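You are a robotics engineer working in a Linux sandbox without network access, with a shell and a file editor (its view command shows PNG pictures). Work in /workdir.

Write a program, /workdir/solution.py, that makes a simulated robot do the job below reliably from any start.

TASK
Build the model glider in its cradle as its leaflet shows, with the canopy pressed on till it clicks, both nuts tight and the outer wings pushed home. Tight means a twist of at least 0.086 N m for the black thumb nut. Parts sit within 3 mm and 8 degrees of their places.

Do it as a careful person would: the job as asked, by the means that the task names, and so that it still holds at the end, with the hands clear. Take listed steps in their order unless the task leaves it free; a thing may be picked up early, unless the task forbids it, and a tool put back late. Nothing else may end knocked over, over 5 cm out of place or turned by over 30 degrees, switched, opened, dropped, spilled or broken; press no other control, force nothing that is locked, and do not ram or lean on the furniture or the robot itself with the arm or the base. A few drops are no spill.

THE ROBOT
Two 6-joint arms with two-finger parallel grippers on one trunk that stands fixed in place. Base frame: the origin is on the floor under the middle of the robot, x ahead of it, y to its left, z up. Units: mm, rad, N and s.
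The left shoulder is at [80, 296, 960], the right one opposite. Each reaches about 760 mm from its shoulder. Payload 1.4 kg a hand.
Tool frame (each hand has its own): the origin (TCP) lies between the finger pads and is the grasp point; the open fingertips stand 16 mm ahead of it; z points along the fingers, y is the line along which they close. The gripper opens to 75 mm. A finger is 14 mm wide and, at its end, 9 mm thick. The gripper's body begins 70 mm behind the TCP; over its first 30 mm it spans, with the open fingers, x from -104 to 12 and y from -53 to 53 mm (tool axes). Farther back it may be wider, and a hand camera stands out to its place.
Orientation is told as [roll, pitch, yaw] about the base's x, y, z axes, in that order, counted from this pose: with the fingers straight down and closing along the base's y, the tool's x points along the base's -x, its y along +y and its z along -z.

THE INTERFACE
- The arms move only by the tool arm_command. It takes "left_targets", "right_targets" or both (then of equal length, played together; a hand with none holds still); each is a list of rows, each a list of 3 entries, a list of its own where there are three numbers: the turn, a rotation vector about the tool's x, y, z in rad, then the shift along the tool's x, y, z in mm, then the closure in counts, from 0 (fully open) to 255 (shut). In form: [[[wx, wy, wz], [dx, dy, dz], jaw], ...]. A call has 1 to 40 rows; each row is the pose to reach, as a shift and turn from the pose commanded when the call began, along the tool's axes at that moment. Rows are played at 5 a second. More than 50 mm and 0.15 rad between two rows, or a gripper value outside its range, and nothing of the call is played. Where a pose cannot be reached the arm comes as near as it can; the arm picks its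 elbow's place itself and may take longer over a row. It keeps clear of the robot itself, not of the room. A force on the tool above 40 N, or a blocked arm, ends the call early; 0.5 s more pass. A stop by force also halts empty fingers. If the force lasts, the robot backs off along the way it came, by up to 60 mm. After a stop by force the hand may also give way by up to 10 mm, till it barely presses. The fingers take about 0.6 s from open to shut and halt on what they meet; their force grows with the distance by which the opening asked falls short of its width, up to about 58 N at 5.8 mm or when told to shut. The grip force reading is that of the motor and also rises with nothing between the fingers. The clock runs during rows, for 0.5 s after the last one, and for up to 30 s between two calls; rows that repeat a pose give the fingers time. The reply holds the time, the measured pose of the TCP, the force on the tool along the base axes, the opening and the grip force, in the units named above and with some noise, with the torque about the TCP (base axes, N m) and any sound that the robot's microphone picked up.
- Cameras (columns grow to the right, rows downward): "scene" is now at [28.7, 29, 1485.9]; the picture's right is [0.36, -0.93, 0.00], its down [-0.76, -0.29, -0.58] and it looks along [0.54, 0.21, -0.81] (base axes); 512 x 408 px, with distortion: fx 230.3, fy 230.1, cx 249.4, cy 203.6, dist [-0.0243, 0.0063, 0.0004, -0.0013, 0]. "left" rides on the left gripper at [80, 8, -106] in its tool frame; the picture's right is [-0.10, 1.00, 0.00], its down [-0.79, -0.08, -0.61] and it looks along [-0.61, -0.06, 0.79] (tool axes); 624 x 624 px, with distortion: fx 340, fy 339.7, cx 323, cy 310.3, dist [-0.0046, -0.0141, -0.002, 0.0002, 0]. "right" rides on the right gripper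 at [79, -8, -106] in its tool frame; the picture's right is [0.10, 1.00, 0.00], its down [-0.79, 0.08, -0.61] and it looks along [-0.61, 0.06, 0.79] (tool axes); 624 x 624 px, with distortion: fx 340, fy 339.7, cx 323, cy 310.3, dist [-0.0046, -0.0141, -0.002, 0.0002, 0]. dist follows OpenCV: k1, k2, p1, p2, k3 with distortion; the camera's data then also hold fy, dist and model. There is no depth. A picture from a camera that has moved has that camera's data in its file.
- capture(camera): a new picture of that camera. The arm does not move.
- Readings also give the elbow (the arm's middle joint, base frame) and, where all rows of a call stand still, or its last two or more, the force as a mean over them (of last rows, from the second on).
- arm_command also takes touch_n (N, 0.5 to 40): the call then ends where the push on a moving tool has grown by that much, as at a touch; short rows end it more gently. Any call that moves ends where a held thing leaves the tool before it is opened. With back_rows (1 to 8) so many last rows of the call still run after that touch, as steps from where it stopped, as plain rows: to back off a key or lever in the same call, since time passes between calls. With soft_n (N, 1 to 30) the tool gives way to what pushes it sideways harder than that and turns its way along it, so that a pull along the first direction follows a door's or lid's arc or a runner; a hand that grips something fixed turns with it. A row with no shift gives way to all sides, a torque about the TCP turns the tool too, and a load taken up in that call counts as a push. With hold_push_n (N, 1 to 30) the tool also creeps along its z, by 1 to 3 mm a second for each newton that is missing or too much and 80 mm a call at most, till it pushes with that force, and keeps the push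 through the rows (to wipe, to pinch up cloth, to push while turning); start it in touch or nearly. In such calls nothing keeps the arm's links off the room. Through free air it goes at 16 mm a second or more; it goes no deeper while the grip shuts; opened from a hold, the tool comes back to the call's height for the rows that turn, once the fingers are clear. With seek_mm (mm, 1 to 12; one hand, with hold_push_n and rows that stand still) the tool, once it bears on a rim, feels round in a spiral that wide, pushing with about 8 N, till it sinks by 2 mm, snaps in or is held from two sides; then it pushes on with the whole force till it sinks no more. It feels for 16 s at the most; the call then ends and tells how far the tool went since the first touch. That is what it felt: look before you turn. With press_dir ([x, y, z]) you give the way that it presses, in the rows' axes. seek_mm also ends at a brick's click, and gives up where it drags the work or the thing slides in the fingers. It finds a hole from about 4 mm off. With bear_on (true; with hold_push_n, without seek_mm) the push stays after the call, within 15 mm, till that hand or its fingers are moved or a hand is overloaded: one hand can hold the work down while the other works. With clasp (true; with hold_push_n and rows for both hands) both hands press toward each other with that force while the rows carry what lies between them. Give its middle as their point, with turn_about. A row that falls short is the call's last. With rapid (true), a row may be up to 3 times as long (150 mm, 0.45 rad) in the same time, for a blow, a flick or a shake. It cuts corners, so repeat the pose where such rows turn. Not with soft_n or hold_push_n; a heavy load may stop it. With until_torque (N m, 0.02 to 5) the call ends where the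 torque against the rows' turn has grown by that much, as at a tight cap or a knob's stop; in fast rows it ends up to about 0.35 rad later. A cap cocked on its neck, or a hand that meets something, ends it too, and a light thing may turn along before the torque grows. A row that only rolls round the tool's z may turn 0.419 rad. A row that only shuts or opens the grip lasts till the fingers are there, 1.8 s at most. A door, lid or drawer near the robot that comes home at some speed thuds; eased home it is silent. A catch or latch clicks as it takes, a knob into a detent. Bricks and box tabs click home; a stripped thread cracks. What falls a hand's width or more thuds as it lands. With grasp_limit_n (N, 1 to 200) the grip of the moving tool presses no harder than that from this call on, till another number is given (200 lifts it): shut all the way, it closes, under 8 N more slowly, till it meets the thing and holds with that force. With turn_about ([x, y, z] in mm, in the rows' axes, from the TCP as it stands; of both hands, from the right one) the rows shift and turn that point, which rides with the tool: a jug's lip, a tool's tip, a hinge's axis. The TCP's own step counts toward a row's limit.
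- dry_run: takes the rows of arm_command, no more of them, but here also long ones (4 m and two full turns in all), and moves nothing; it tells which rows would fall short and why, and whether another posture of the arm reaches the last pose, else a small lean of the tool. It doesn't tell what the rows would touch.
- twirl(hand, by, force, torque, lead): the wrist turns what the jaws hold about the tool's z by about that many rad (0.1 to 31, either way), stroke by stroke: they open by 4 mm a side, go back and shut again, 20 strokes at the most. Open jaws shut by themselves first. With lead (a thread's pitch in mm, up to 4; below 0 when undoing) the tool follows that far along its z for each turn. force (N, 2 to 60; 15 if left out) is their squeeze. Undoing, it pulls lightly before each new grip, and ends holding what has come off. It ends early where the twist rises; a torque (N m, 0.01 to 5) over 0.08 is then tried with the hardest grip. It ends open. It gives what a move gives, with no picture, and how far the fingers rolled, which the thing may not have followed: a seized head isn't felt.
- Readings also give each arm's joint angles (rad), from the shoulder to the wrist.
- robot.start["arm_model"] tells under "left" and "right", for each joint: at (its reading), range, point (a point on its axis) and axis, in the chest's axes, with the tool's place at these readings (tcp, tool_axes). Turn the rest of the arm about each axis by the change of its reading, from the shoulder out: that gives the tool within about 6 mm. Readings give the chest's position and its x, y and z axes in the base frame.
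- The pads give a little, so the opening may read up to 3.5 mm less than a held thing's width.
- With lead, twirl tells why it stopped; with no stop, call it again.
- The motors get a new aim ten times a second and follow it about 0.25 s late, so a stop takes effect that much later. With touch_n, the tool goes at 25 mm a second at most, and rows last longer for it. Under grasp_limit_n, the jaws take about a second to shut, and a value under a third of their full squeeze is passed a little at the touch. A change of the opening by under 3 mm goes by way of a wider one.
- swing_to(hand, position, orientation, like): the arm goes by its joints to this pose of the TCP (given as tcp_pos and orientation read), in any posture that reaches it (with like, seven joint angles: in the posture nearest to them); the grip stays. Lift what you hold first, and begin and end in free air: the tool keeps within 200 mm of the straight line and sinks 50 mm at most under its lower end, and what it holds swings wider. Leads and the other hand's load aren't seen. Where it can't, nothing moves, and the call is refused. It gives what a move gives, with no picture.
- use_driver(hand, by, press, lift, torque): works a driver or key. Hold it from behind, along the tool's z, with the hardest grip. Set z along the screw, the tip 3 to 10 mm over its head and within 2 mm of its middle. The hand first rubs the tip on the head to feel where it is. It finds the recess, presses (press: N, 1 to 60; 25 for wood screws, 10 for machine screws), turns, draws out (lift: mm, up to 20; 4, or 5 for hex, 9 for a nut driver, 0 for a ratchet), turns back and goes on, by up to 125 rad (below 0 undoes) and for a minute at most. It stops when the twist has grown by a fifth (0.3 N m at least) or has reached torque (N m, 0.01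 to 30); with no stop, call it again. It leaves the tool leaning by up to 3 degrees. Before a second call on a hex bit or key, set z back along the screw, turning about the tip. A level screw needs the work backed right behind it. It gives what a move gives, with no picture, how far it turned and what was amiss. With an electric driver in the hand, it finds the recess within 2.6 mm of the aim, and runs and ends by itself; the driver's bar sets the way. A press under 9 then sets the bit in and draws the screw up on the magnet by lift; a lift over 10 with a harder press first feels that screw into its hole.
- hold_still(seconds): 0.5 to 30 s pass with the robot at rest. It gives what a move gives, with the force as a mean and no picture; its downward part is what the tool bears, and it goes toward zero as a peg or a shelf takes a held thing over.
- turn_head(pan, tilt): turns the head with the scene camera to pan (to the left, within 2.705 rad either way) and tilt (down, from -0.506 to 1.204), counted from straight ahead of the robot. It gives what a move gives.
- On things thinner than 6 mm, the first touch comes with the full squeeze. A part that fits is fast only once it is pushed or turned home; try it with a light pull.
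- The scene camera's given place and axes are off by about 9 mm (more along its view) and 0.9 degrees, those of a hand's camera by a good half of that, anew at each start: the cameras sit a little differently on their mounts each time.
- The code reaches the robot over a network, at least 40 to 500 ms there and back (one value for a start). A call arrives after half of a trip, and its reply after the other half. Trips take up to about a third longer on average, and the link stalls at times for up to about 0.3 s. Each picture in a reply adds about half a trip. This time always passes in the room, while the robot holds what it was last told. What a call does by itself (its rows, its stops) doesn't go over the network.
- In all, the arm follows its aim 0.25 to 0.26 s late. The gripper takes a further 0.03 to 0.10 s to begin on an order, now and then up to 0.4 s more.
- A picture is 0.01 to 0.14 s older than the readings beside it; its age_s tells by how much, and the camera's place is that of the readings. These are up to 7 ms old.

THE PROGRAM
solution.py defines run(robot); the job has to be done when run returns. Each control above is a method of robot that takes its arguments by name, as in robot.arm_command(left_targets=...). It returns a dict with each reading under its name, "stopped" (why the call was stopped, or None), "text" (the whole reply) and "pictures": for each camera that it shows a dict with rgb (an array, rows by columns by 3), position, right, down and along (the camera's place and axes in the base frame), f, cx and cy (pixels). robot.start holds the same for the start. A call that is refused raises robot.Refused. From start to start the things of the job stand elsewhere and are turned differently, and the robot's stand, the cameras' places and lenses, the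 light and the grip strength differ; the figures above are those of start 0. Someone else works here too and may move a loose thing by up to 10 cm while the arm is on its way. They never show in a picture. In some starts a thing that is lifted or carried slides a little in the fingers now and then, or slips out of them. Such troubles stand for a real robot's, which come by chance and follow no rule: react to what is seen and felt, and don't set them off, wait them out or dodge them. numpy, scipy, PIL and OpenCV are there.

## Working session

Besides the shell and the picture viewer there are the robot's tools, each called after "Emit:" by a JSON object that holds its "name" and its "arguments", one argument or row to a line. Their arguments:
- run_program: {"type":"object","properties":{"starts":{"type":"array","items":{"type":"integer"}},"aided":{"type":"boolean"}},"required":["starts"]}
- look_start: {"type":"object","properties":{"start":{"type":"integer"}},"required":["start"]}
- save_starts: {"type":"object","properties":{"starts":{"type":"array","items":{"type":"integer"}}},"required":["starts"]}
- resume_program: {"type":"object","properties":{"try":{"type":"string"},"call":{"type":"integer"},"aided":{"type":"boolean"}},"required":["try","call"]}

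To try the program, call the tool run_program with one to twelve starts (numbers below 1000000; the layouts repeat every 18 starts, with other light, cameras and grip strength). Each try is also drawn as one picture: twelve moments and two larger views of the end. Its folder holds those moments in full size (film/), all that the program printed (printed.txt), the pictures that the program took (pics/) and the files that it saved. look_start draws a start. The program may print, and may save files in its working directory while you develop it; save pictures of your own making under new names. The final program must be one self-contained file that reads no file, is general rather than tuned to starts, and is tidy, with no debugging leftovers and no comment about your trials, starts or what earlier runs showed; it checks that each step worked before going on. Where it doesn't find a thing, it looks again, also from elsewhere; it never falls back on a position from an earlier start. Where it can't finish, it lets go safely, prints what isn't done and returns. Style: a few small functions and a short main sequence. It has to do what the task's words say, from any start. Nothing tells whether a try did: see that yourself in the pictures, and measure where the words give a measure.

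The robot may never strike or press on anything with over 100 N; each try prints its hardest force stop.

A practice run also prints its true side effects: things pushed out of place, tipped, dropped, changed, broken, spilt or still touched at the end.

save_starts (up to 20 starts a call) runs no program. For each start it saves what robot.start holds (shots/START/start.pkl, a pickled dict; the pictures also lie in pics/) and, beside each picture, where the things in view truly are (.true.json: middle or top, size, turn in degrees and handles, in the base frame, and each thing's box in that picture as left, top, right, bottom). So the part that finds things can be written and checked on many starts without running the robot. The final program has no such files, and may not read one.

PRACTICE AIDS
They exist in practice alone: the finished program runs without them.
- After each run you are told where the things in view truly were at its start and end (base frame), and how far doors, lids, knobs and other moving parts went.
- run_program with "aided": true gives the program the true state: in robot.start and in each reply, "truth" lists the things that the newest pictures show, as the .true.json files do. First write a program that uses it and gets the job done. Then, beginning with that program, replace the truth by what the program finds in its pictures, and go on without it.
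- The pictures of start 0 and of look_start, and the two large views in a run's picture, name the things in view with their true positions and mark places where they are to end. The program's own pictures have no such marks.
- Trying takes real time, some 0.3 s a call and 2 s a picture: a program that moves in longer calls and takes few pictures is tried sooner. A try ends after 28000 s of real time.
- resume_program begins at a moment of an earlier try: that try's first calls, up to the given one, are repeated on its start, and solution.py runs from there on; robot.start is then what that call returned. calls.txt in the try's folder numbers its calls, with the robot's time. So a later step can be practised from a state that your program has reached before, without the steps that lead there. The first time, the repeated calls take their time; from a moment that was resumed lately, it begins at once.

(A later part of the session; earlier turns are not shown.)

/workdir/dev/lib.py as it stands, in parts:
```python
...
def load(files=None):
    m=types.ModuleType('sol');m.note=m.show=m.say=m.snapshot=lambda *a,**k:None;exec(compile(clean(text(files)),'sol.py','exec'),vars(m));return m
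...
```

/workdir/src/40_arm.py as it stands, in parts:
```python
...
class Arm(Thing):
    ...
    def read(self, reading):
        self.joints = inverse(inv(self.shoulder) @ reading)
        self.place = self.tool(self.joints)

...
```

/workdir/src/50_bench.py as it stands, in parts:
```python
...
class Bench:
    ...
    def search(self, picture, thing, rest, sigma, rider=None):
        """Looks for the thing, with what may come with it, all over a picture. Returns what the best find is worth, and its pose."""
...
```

```bash
cd /workdir; cat dev/sum.sh; cat > dev/tro.sh <<'E'
#!/bin/bash
# troubles and stopovers, runs of equal lines folded
for r in "$@"; do echo "=== $r"; grep -h "TROUBLE\|STOPOVER\|STOPPED\|FORCED\|HEADING w\|SURVEY\|WRENCHED\|DIVERGED\|  >>" /workdir/runs/${r/_/_start}/notes.txt | grep -v "torque grew\|heard: snap\|heard: click" | sed 's/ !!//; s/TROUBLE/T/; s/STOPOVER/SO/; s/wing centre/centre/g; s/neither arm can bring the .* to its seat/NOPLAN/; s/something is in the way of the/BLOCKED/' | awk '{k=$0; sub(/^[0-9]+ /,"",k); if(k!=p) printf "%s | ", substr($0,1,90); p=k} END{print ""}'; done
E
chmod +x dev/tro.sh; dev/tro.sh 028_{108,109,110,111,112,114,116,119,121,123,124,125} | cut -c1-1100
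```

```text
#!/bin/bash
# summary of a run's notes
for d in "$@"; do echo "=== $d"; grep -E '!!|heard' runs/${d/_/_start}/notes.txt | grep -v STATE | sed 's/ !!//; s/   >> arm_command None |//' | python3 -c "
import sys,re
out=[];pk=None
for l in sys.stdin:
    l=l.strip()[:130]
    m=re.match(r'(\d+) PECK .*left (\S+)',l)
    if m:
        if pk is None: out.append(m[1]+' pecks'); pk=1
        out[-1]+=' '+m[2]; continue
    pk=None
    m=re.match(r'(\d+) SEATED\? .*? (\d\.\d\d) \[(.*)\]',l)
    if m:
        v=list(map(float,m[3].split())); l='%s seat q%s '%(m[1],m[2])+('[%s]'%m[3] if max(map(abs,v))>1.0 else '')
    out.append(l)
print(' | '.join(out))
"; done
=== 028_108
52 SURVEY batter 1.04 weight 1.04 tail n 0.98 fin 1.08 | 52 SO pod left 1.1 [462.9 346.9 740.0 0.0 0.0 1.6] | 80 SO fin left 1.4 [597.5 273.6 760.0 0.0 0.0 0.3] | 111 SO tailplane None 0.0 [5.7 8.2 0.7 0.0 0.0 1.0] | 121 WRENCHED [-4.98 -3.89 -1.40 -0.00 -0.00 -0.81] | 124 T tailplane there is no room to take the tailplane that way | 124 SO tailplane None 0.0 [-5.0 0.6 -0.9 0.0 0.0 0.7] | 134 WRENCHED [9.87 -4.94 -3.04 -0.01 -0.00 -0.50] | 143 WRENCHED [16.92 -5.63 -2.75 -0.01 -0.00 -0.30] | 294 SO pod left 1.3 [460.5 250.6 740.0 0.0 0.0 0.0] | 324 T tailplane the pod is not where it was | 324 SO wing nut left 2.4 [464.1 250.6 740.0 0.0 0.0 -0.5] | 350 T tailplane NOPLAN | 350 SO wing nut left 2.4 [464.1 250.6 740.0 0.0 0.0 -0.3] | 376 T tailplane NOPLAN | 376 SO wing nut left 2.4 [464.1 250.6 740.0 0.0 0.0 0.0] | 402 T tailplane NOPLAN | 402 SO wing nut left 2.4 [464.1 250.6 740.0 0.0 0.0 0.3] | 428 T tailplane NOPLAN | 428 SO wing nut left 2.4 [464.1 250.6 740.0 0.0 0.0 0.5] | 456 T tailplane NOPLAN | 456 SO wing nut left 2.4 [464.1 250.6 740.0 0.0 0.0 0.8] | 484 T tailplane NOPLAN
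=== 028_109
51 SURVEY weight 1.05 fin 1.09 pod 1.07 | 51 SO battery left 0.9 [399.7 348.4 740.0 0.0 0.0 3.1] | 78 SO canopy left 2.3 [499.8 408.2 740.0 0.0 0.0 1.6] | 102 SO pod left 1.1 [479.5 224.6 740.0 0.0 0.0 1.6] | 126 SO fin left 1.3 [601.1 184.2 760.0 0.0 0.0 0.1] | 160 T fuselage the fuselage has slid in the fingers | 165 T fuselage BLOCKED right hand | 205 STOPPED BLOCKED right hand | 
=== 028_110
49 SURVEY fusela 1.04 batter 0.95 weight 0.95 canopy 1.00 fin 1.08 red wi 1.01 | 49 SO fin left 1.6 [588.5 90.8 760.0 0.0 0.0 0.1] | 286 T centre there is no room to take the centre that way | 480 HEADING centre 0.3 | 480 FORCED | 510 HEADING centre 1.7 | 538 HEADING centre 2.0 | 565 HEADING centre 2.2 | 590 HEADING centre 2.6 | 591 SO tail nut left 2.4 [392.2 287.9 740.0 0.0 0.0 0.3] | 927 T fin the fin does not go in | 1063 T fin the fin has slid in the fingers | 1109 T fin the fin's holder does not show in its place | 1194 STOPPED the fin's holder does not show in its place | 
=== 028_111
49 SURVEY batter 1.09 fin 1.08 | 49 SO fin left 1.3 [529.6 164.9 760.0 0.0 0.0 0.5] | 84 SO tailplane None 0.0 [-9.3 3.8 1.0 0.0 0.0 -0.4] | 100 WRENCHED [-1.28 1.36 -1.69 -0.00 -0.00 0.04] | 305 SO wing nut left 2.6 [396.1 363.0 740.0 0.0 0.0 -1.3] | 335 T centre NOPLAN | 335 SO pod left 1.2 [472.4 322.8 740.0 0.0 0.0 0.0] | 364 T centre NOPLAN | 364 SO pod left 1.4 [472.4 322.8 740.0 0.0 0.0 0.0] | 390 T centre NOPLAN | 390 SO pod left 1.5 [472.4 322.8 740.0 0.0 0.0 0.0] | 413 T centre NOPLAN | 413 SO pod left 2.0 [472.4 322.8 740.0 0.0 0.0 0.0] | 436 T centre NOPLAN | 436 SO pod left 2.0 [472.4 322.8 740.0 0.0 0.0 0.0] | 461 T centre NOPLAN | 461 SO pod left 2.2 [472.4 322.8 740.0 0.0 0.0 0.0] | 487 T centre NOPLAN | 487 SO pod left 2.2 [473.4 320.2 740.0 0.0 0.0 0.8] | 511 T centre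 NOPLAN | 511 SO pod left 2.3 [473.4 320.2 740.0 0.0 0.0 0.8] | 540 T centre NOPLAN | 540 SO pod left 2.8 [473.4 320.2 740.0 0.0 0.0 0.8] | 563 T centre NOPLAN | 563 STOPPED NOPLAN | 
=== 028_112
55 SURVEY batter 1.09 weight 1.06 fin 1.08 | 55 SO wing nut left 3.7 [446.3 288.2 740.0 0.0 0.0 1.8] | 84 SO pod left 1.4 [424.2 185.5 740.0 0.0 0.0 0.8] | 110 SO fin left 1.2 [556.9 191.3 760.0 0.0 0.0 0.1] | 346 T centre there is no room to take the centre that way | 544 HEADING centre -1.0 | 573 HEADING centre -1.2 | 601 HEADING centre -1.4 | 630 HEADING centre 0.3 | 659 HEADING centre 0.4 | 889 T fin the fuselage does not show in its place | 946 T fin the fin lies elsewhere | 950 SO pod left 1.2 [423.1 188.1 740.0 0.0 0.0 0.0] | 979 T fin NOPLAN | 979 SO pod left 1.4 [423.1 188.1 740.0 0.0 0.0 0.0] | 1003 T fin NOPLAN | 1003 SO pod left 1.4 [423.1 188.1 740.0 0.0 0.0 0.0] | 1030 T fin NOPLAN | 1030 SO pod left 1.9 [423.1 188.1 740.0 0.0 0.0 0.0] | 1052 T fin NOPLAN | 1052 SO pod left 2.0 [423.1 188.1 740.0 0.0 0.0 0.0] | 1078 T fin the pod is not where it was | 1078 T fin NOPLAN | 1078 STOPPED NOPLAN | 
=== 028_114
55 SURVEY weight 0.95 canopy 1.07 | 55 SO pod left 2.7 [398.7 247.6 740.0 0.0 0.0 0.8] | 81 SO tailplane None 0.0 [0.0 0.0 0.9 0.0 -0.0 -0.6] | 98 WRENCHED [-2.02 -2.06 -2.34 -0.01 0.00 0.08] | 217 SO canopy left 3.1 [401.1 370.1 740.0 0.0 0.0 1.6] | 334 T centre there is no room to take the centre that way | 527 HEADING centre 0.1 | 
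=== 028_116
57 SURVEY weight 1.07 canopy 0.99 tailpl 1.00 | 57 SO tailplane None 0.0 [0.0 0.0 0.7 0.0 -0.0 -0.4] | 73 WRENCHED [-1.67 2.54 -0.71 -0.00 -0.00 0.03] | 281 T centre there is no room to take the centre that way | 450 HEADING centre -1.2 | 480 HEADING centre 1.0 | 505 HEADING centre 0.9 | 535 HEADING centre 1.7 | 560 HEADING centre -0.1 | 620 T tail nut the left hand has caught on something | 1032 T fin the fuselage does not show in its place | 
=== 028_119
52 SURVEY batter 1.08 weight 0.96 | 52 SO fin left 1.2 [550.8 137.4 760.0 0.0 0.0 0.2] | 467 HEADING centre -0.2 | 673 T fin the left arm cannot reach that far | 753 T fin the fin does not go in | 781 SO fin left 1.2 [531.3 58.7 760.0 0.0 0.0 0.2] | 783 T fin the fin lies elsewhere | 783 SO pod left 1.6 [433.2 199.2 740.0 0.0 0.0 0.0] | 808 T fin NOPLAN | 808 SO pod left 1.1 [433.2 199.2 740.0 0.0 0.0 0.0] | 834 T fin NOPLAN | 834 SO pod left 1.4 [433.2 199.2 740.0 0.0 0.0 0.0] | 860 T fin NOPLAN | 860 SO pod left 1.9 [433.2 199.2 740.0 0.0 0.0 0.0] | 883 T fin NOPLAN | 883 SO pod left 1.9 [433.2 199.2 740.0 0.0 0.0 0.0] | 908 T fin NOPLAN | 908 SO pod left 2.1 [433.2 199.2 740.0 0.0 0.0 0.0] | 933 T fin NOPLAN | 933 SO pod left 2.2 [433.2 199.2 740.0 0.0 0.0 0.0] | 958 T fin NOPLAN | 958 STOPPED NOPLAN | 
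=== 028_121
55 SURVEY weight 1.00 fin 0.97 | 55 SO pod left 1.2 [403.2 290.1 740.0 0.0 0.0 0.0] | 80 SO fin left 1.3 [583.9 120.7 760.0 0.0 0.0 0.1] | 116 SO tailplane None 0.0 [0.0 -0.0 0.3 0.0 -0.0 -0.4] | 132 WRENCHED [-1.76 -0.42 0.46 0.00 0.00 0.02] | 327 T centre there is no room to take the centre that way | 504 HEADING centre -0.3 | 
=== 028_123
57 SURVEY batter 1.02 wing n 1.08 fin 1.05 | 57 SO canopy left 2.1 [457.8 286.6 740.0 0.0 0.0 1.6] | 83 SO wing nut right 5.3 [297.9 265.9 740.0 0.0 0.0 2.1] | 113 T wing nut the wing nut lies elsewhere | 320 T centre there is no room to take the centre that way | 332 SO pod left 1.3 [395.7 163.7 740.0 0.0 0.0 0.8] | 363 T centre the pod is not where it was | 363 SO wing nut left 3.1 [398.3 166.3 740.0 -0.0 -0.0 -2.1] | 376 T centre the fingers missed the wing nut | 380 SO tail nut left 2.4 [397.9 266.3 740.0 0.0 0.0 0.0] | 408 T centre NOPLAN | 408 STOPPED NOPLAN | 
=== 028_124
49 SURVEY fusela 1.09 batter 0.98 weight 1.07 tailpl 1.06 wing n 1.00 fin 1.09 pod 1.06 re | 49 SO tail nut left 2.5 [420.2 245.4 740.0 -0.0 -0.0 -1.6] | 166 T weight the weight lies elsewhere | 480 HEADING centre 0.3 | 
=== 028_125
49 SURVEY fusela 1.09 batter 0.98 weight 0.96 fin 1.03 red wi 0.99 | 49 SO tail nut left 2.4 [383.4 271.3 740.0 0.0 0.0 -0.8] | 348   >> arm_command stopped in row 8 (left hand): the held thing left the tool; the comma | 348 T wing nut the left arm was stopped: stopped in row 8 (left hand): the held thing left | 365 SURVEY  | 365 SO pod left 1.6 [440.8 208.7 740.0 0.0 0.0 0.8] | 393 T wing nut NOPLAN | 393 SO pod left 1.4 [440.8 208.7 740.0 0.0 0.0 0.8] | 421 T wing nut the pod is not where it was | 421 SO tail nut left 2.4 [403.3 251.3 740.0 0.0 0.0 -0.5] | 429 T wing nut BLOCKED left hand | 433 SO tail nut left 2.4 [403.3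 251.3 740.0 0.0 0.0 -1.0] | 449 T wing nut BLOCKED left hand | 462 SO tail nut left 2.4 [403.3 251.3 740.0 0.0 0.0 -0.3] | 479 T wing nut BLOCKED left hand | 491 SO tail nut left 2.4 [403.3 251.3 740.0 0.0 0.0 -1.3] | 507 T wing nut BLOCKED left hand | 521 SO tail nut left 2.4 [403.3 251.3 740.0 0.0 0.0 0.0] | 539 T wing nut BLOCKED left hand | 553 SO tail nut left 2.4 [403.3 251.3 740.0 -0.0 -0.0 -1.6] | 568 T wing nut BLOCKED left hand | 580 SO tail nut left 2.4
```

```bash
cd /workdir; export OMP_NUM_THREADS=1; cat > dev/podsd.py <<'E'
"""podsd.py GLOB: pod set-downs: true tilt call by call round the opening"""
import re,glob,sys,pickle,numpy as np
for d in sorted(glob.glob('runs/%s*/'%sys.argv[1])):
    L=open(d+'notes.txt').read().split('\n');D=None;on=False
    for i,l in enumerate(L):
        if 'STOPOVER' in l or 'PLAN' in l: on='STOPOVER pod' in l
        if on and re.match(r'\d+ open ',l):
            D=D or pickle.load(open(d+'log.pkl','rb'));n=int(l.split()[0]);on=False
            T={e['n']:[t for t in e['rep'].get('truth') or [] if 'pod' in t['name']] for e in D['log'][n-12:n+5]}
            f=[x for x in L[:i] if 'FIT pod' in x][-1];m=re.search(r'q(\S+) at \[.*?\] \[(.*?)\] moved \[(.*?)\] \[(.*?)\]',f)
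            ref=T[n-2][0]['centre']
            print(d[5:8]+d[14:-1],n,'q'+m[1],'fit',m[4],'|',' '.join('%d,%d,%d/t%d'%(*(np.array(T[k][0]['centre'])-(ref[0],ref[1],769)),T[k][0]['tilt']) if T.get(k) else '-' for k in range(n-3,n+4)),'y%d'%(T[n-2][0]['yaw']+90))
E
python3 dev/podsd.py '02[78]'
```

```text
02790 69 q0.88 fit 0.1 0.2 -0.0 | 0,0,1/t1 0,0,0/t1 0,0,0/t1 0,0,0/t0 0,0,0/t0 0,0,0/t0 0,0,0/t0 y90
02791 137 q0.81 fit -0.5 -0.5 0.1 | -1,0,4/t1 0,0,2/t1 0,0,3/t1 0,0,0/t1 0,0,0/t0 0,0,0/t0 0,0,0/t0 y90
02796 78 q0.73 fit 1.1 -1.5 -0.3 | -2,0,3/t2 0,0,0/t2 0,0,0/t2 -1,-1,0/t0 -1,-1,0/t0 -1,-1,0/t0 -1,-1,0/t0 y44
028108 76 q0.86 fit -0.4 -0.7 -0.2 | 2,-1,7/t0 0,0,0/t0 0,0,0/t0 0,0,0/t0 0,0,0/t0 0,0,0/t0 0,0,0/t0 y90
028108 316 q0.64 fit -0.1 -1.6 0.2 | 0,-1,2/t2 0,0,0/t2 0,0,0/t2 0,2,0/t7 0,3,0/t7 18,51,-15/t82 18,51,-15/t82 y0
028109 122 q0.86 fit -0.5 0.5 0.1 | 0,0,2/t1 0,0,0/t1 0,0,0/t1 0,0,0/t0 0,0,0/t0 0,0,0/t0 0,0,0/t0 y90
028111 360 q0.66 fit 0.9 -0.0 0.0 | -1,0,4/t0 0,0,3/t0 -1,0,3/t0 -1,0,0/t0 -1,0,0/t0 -1,0,0/t0 -1,0,0/t0 y0
028111 386 q0.68 fit 1.0 -0.5 0.3 | -1,0,4/t0 0,0,1/t0 -1,0,0/t0 -1,0,0/t0 -1,0,0/t0 -1,0,0/t0 -1,0,0/t0 y0
028111 409 q0.69 fit -0.6 0.1 0.1 | 0,0,5/t1 0,0,1/t1 -1,0,1/t1 -1,-1,0/t0 -1,-1,0/t0 -1,-1,0/t0 -1,-1,0/t0 y0
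028111 432 q0.73 fit -0.4 -0.2 -0.8 | 0,-1,5/t1 0,0,1/t1 -1,-1,1/t1 -1,-1,0/t0 -1,-1,0/t0 -1,-1,0/t0 -1,-1,0/t0 y0
028111 457 q0.73 fit -0.4 0.2 -0.2 | 0,-1,4/t1 0,0,0/t1 0,0,0/t1 0,-1,0/t0 0,-1,0/t0 0,-1,0/t0 0,-1,0/t0 y0
028111 483 q0.64 fit 0.3 -0.8 0.3 | -2,0,4/t0 0,0,2/t1 -2,0,1/t0 -2,0,0/t0 -2,0,0/t0 -2,0,0/t0 -2,0,0/t0 y0
028111 507 q0.85 fit -0.5 0.6 -0.1 | 2,0,4/t1 0,0,1/t0 -1,0,1/t0 -1,0,0/t0 -1,0,0/t0 -1,0,0/t0 -1,0,0/t0 y45
028111 536 q0.81 fit -0.4 -0.9 -0.0 | -1,0,3/t1 0,0,3/t1 1,0,3/t1 1,0,0/t0 1,0,0/t0 1,0,0/t0 1,0,0/t0 y45
028111 559 q0.76 fit 0.5 0.6 1.2 | -1,0,4/t1 0,0,0/t1 1,0,0/t1 1,-1,0/t0 1,-1,0/t0 1,-1,0/t0 1,-1,0/t0 y44
028112 106 q0.84 fit 0.6 -1.0 0.1 | 0,0,4/t1 0,0,1/t1 -1,1,0/t1 -1,1,0/t0 -1,1,0/t0 -1,1,0/t0 -1,1,0/t0 y45
028112 975 q0.78 fit 5.9 -0.8 0.1 | 0,0,6/t1 0,0,2/t1 0,0,3/t1 0,0,0/t0 0,0,0/t0 0,0,0/t0 0,0,0/t0 y0
028112 999 q0.80 fit 0.2 -0.6 0.1 | -1,0,4/t1 0,0,2/t1 -1,0,2/t1 0,0,0/t0 0,0,0/t0 0,0,0/t0 0,0,0/t0 y0
028112 1026 q0.74 fit 0.6 -0.5 0.5 | 1,0,4/t1 0,0,0/t1 0,0,0/t1 0,0,0/t0 0,0,0/t0 0,0,0/t0 0,0,0/t0 y-1
028112 1048 q0.74 fit -0.3 -0.5 -0.0 | 0,0,3/t1 0,0,0/t1 0,-1,1/t1 0,-1,0/t0 0,-1,0/t0 0,-1,0/t0 0,-1,0/t0 y0
028112 1070 q0.76 fit -1.1 2.8 0.9 | 0,0,4/t1 0,0,0/t1 1,0,1/t1 0,2,0/t5 0,3,0/t7 -9,26,-15/t82 -9,26,-15/t82 y-1
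028114 77 q0.75 fit 1.7 -1.8 0.0 | -1,0,2/t2 0,0,0/t2 0,0,0/t2 -1,0,0/t0 -1,0,0/t0 -1,0,0/t0 -1,0,0/t0 y45
028119 804 q0.66 fit 2.5 -0.7 0.5 | 0,0,3/t1 0,0,0/t1 0,0,0/t1 0,0,0/t0 0,0,0/t0 0,0,0/t0 0,0,0/t0 y1
028119 830 q0.62 fit 0.8 -0.4 -0.5 | 0,0,3/t1 0,0,1/t0 0,0,1/t0 0,0,0/t0 0,0,0/t0 0,0,0/t0 0,0,0/t0 y1
028119 856 q0.67 fit 0.6 2.7 0.4 | 0,0,3/t1 0,0,0/t1 -1,0,0/t1 -1,-1,0/t0 -1,-1,0/t0 -1,-1,0/t0 -1,-1,0/t0 y0
028119 879 q0.74 fit -0.8 1.7 0.4 | -1,-1,3/t1 0,0,1/t1 0,0,1/t1 0,0,0/t0 0,0,0/t0 0,0,0/t0 0,0,0/t0 y0
028119 904 q0.64 fit 1.7 -0.6 0.0 | -1,0,3/t1 0,0,1/t1 0,0,1/t1 0,0,0/t0 0,0,0/t0 0,0,0/t0 0,0,0/t0 y1
028119 929 q0.72 fit 1.6 -1.1 -1.4 | -1,0,2/t1 0,0,0/t0 0,0,0/t0 0,0,0/t0 0,0,0/t0 0,0,0/t0 0,0,0/t0 y2
028119 954 q0.74 fit -0.4 -0.5 -0.2 | 0,0,3/t1 0,0,0/t1 0,0,0/t1 0,0,0/t0 0,0,0/t0 0,0,0/t0 0,0,0/t0 y0
028121 76 q0.72 fit 0.4 0.5 -0.7 | 2,0,5/t1 0,0,0/t1 0,0,0/t1 0,0,0/t0 0,0,0/t0 0,0,0/t0 0,0,0/t0 y0
028123 355 q0.88 fit 1.0 0.5 0.3 | 0,0,2/t2 0,0,0/t2 0,0,0/t2 -1,2,0/t8 -2,3,0/t10 -19,15,-15/t82 -19,15,-15/t82 y45
028125 389 q0.71 fit -3.1 1.4 -0.6 | -2,0,2/t2 0,0,0/t2 0,0,0/t2 0,-1,0/t0 0,-1,0/t0 0,-1,0/t0 0,-1,0/t0 y45
028125 413 q0.84 fit -1.0 -1.2 -0.0 | -4,1,7/t1 0,0,3/t1 0,0,2/t2 -2,3,0/t7 -2,2,0/t6 -32,27,-15/t82 -32,27,-15/t82 y45
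```

```bash
cd /workdir && wc -c src/*.py
```

```text
   574 src/00_head.py
  7147 src/10_geometry.py
  9666 src/20_models.py
 13251 src/30_vision.py
 12821 src/40_arm.py
  8399 src/45_parts.py
 12601 src/50_bench.py
 11157 src/55_plan.py
 22889 src/60_skills.py
  6100 src/70_main.py
104605 total
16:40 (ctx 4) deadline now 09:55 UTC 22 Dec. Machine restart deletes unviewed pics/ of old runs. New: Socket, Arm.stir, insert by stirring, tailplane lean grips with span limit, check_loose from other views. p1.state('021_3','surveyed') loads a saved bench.
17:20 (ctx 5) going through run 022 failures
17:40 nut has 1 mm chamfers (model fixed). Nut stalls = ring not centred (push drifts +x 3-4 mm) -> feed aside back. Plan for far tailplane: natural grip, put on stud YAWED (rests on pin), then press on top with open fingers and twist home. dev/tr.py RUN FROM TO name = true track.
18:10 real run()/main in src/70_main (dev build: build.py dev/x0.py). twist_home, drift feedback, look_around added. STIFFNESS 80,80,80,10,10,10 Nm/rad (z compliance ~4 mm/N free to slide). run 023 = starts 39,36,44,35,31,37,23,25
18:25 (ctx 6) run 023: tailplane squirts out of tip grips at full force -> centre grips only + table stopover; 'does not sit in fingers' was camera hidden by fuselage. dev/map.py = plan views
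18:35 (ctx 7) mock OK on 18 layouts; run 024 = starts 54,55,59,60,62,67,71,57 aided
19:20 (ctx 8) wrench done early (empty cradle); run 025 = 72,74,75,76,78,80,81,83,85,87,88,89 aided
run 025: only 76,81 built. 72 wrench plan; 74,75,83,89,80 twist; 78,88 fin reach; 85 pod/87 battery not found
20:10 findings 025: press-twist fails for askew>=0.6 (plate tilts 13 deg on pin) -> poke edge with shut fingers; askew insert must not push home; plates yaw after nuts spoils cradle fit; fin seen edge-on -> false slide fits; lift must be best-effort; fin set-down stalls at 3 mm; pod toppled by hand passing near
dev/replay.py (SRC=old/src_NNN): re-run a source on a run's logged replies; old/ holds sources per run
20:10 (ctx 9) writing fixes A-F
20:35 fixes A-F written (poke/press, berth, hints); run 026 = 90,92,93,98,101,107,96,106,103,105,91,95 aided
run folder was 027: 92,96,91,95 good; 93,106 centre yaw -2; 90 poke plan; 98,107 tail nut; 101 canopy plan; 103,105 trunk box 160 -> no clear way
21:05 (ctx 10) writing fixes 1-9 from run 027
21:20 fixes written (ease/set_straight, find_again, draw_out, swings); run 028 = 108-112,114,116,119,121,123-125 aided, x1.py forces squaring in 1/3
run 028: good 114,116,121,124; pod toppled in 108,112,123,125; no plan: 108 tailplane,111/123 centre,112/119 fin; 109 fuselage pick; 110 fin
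```

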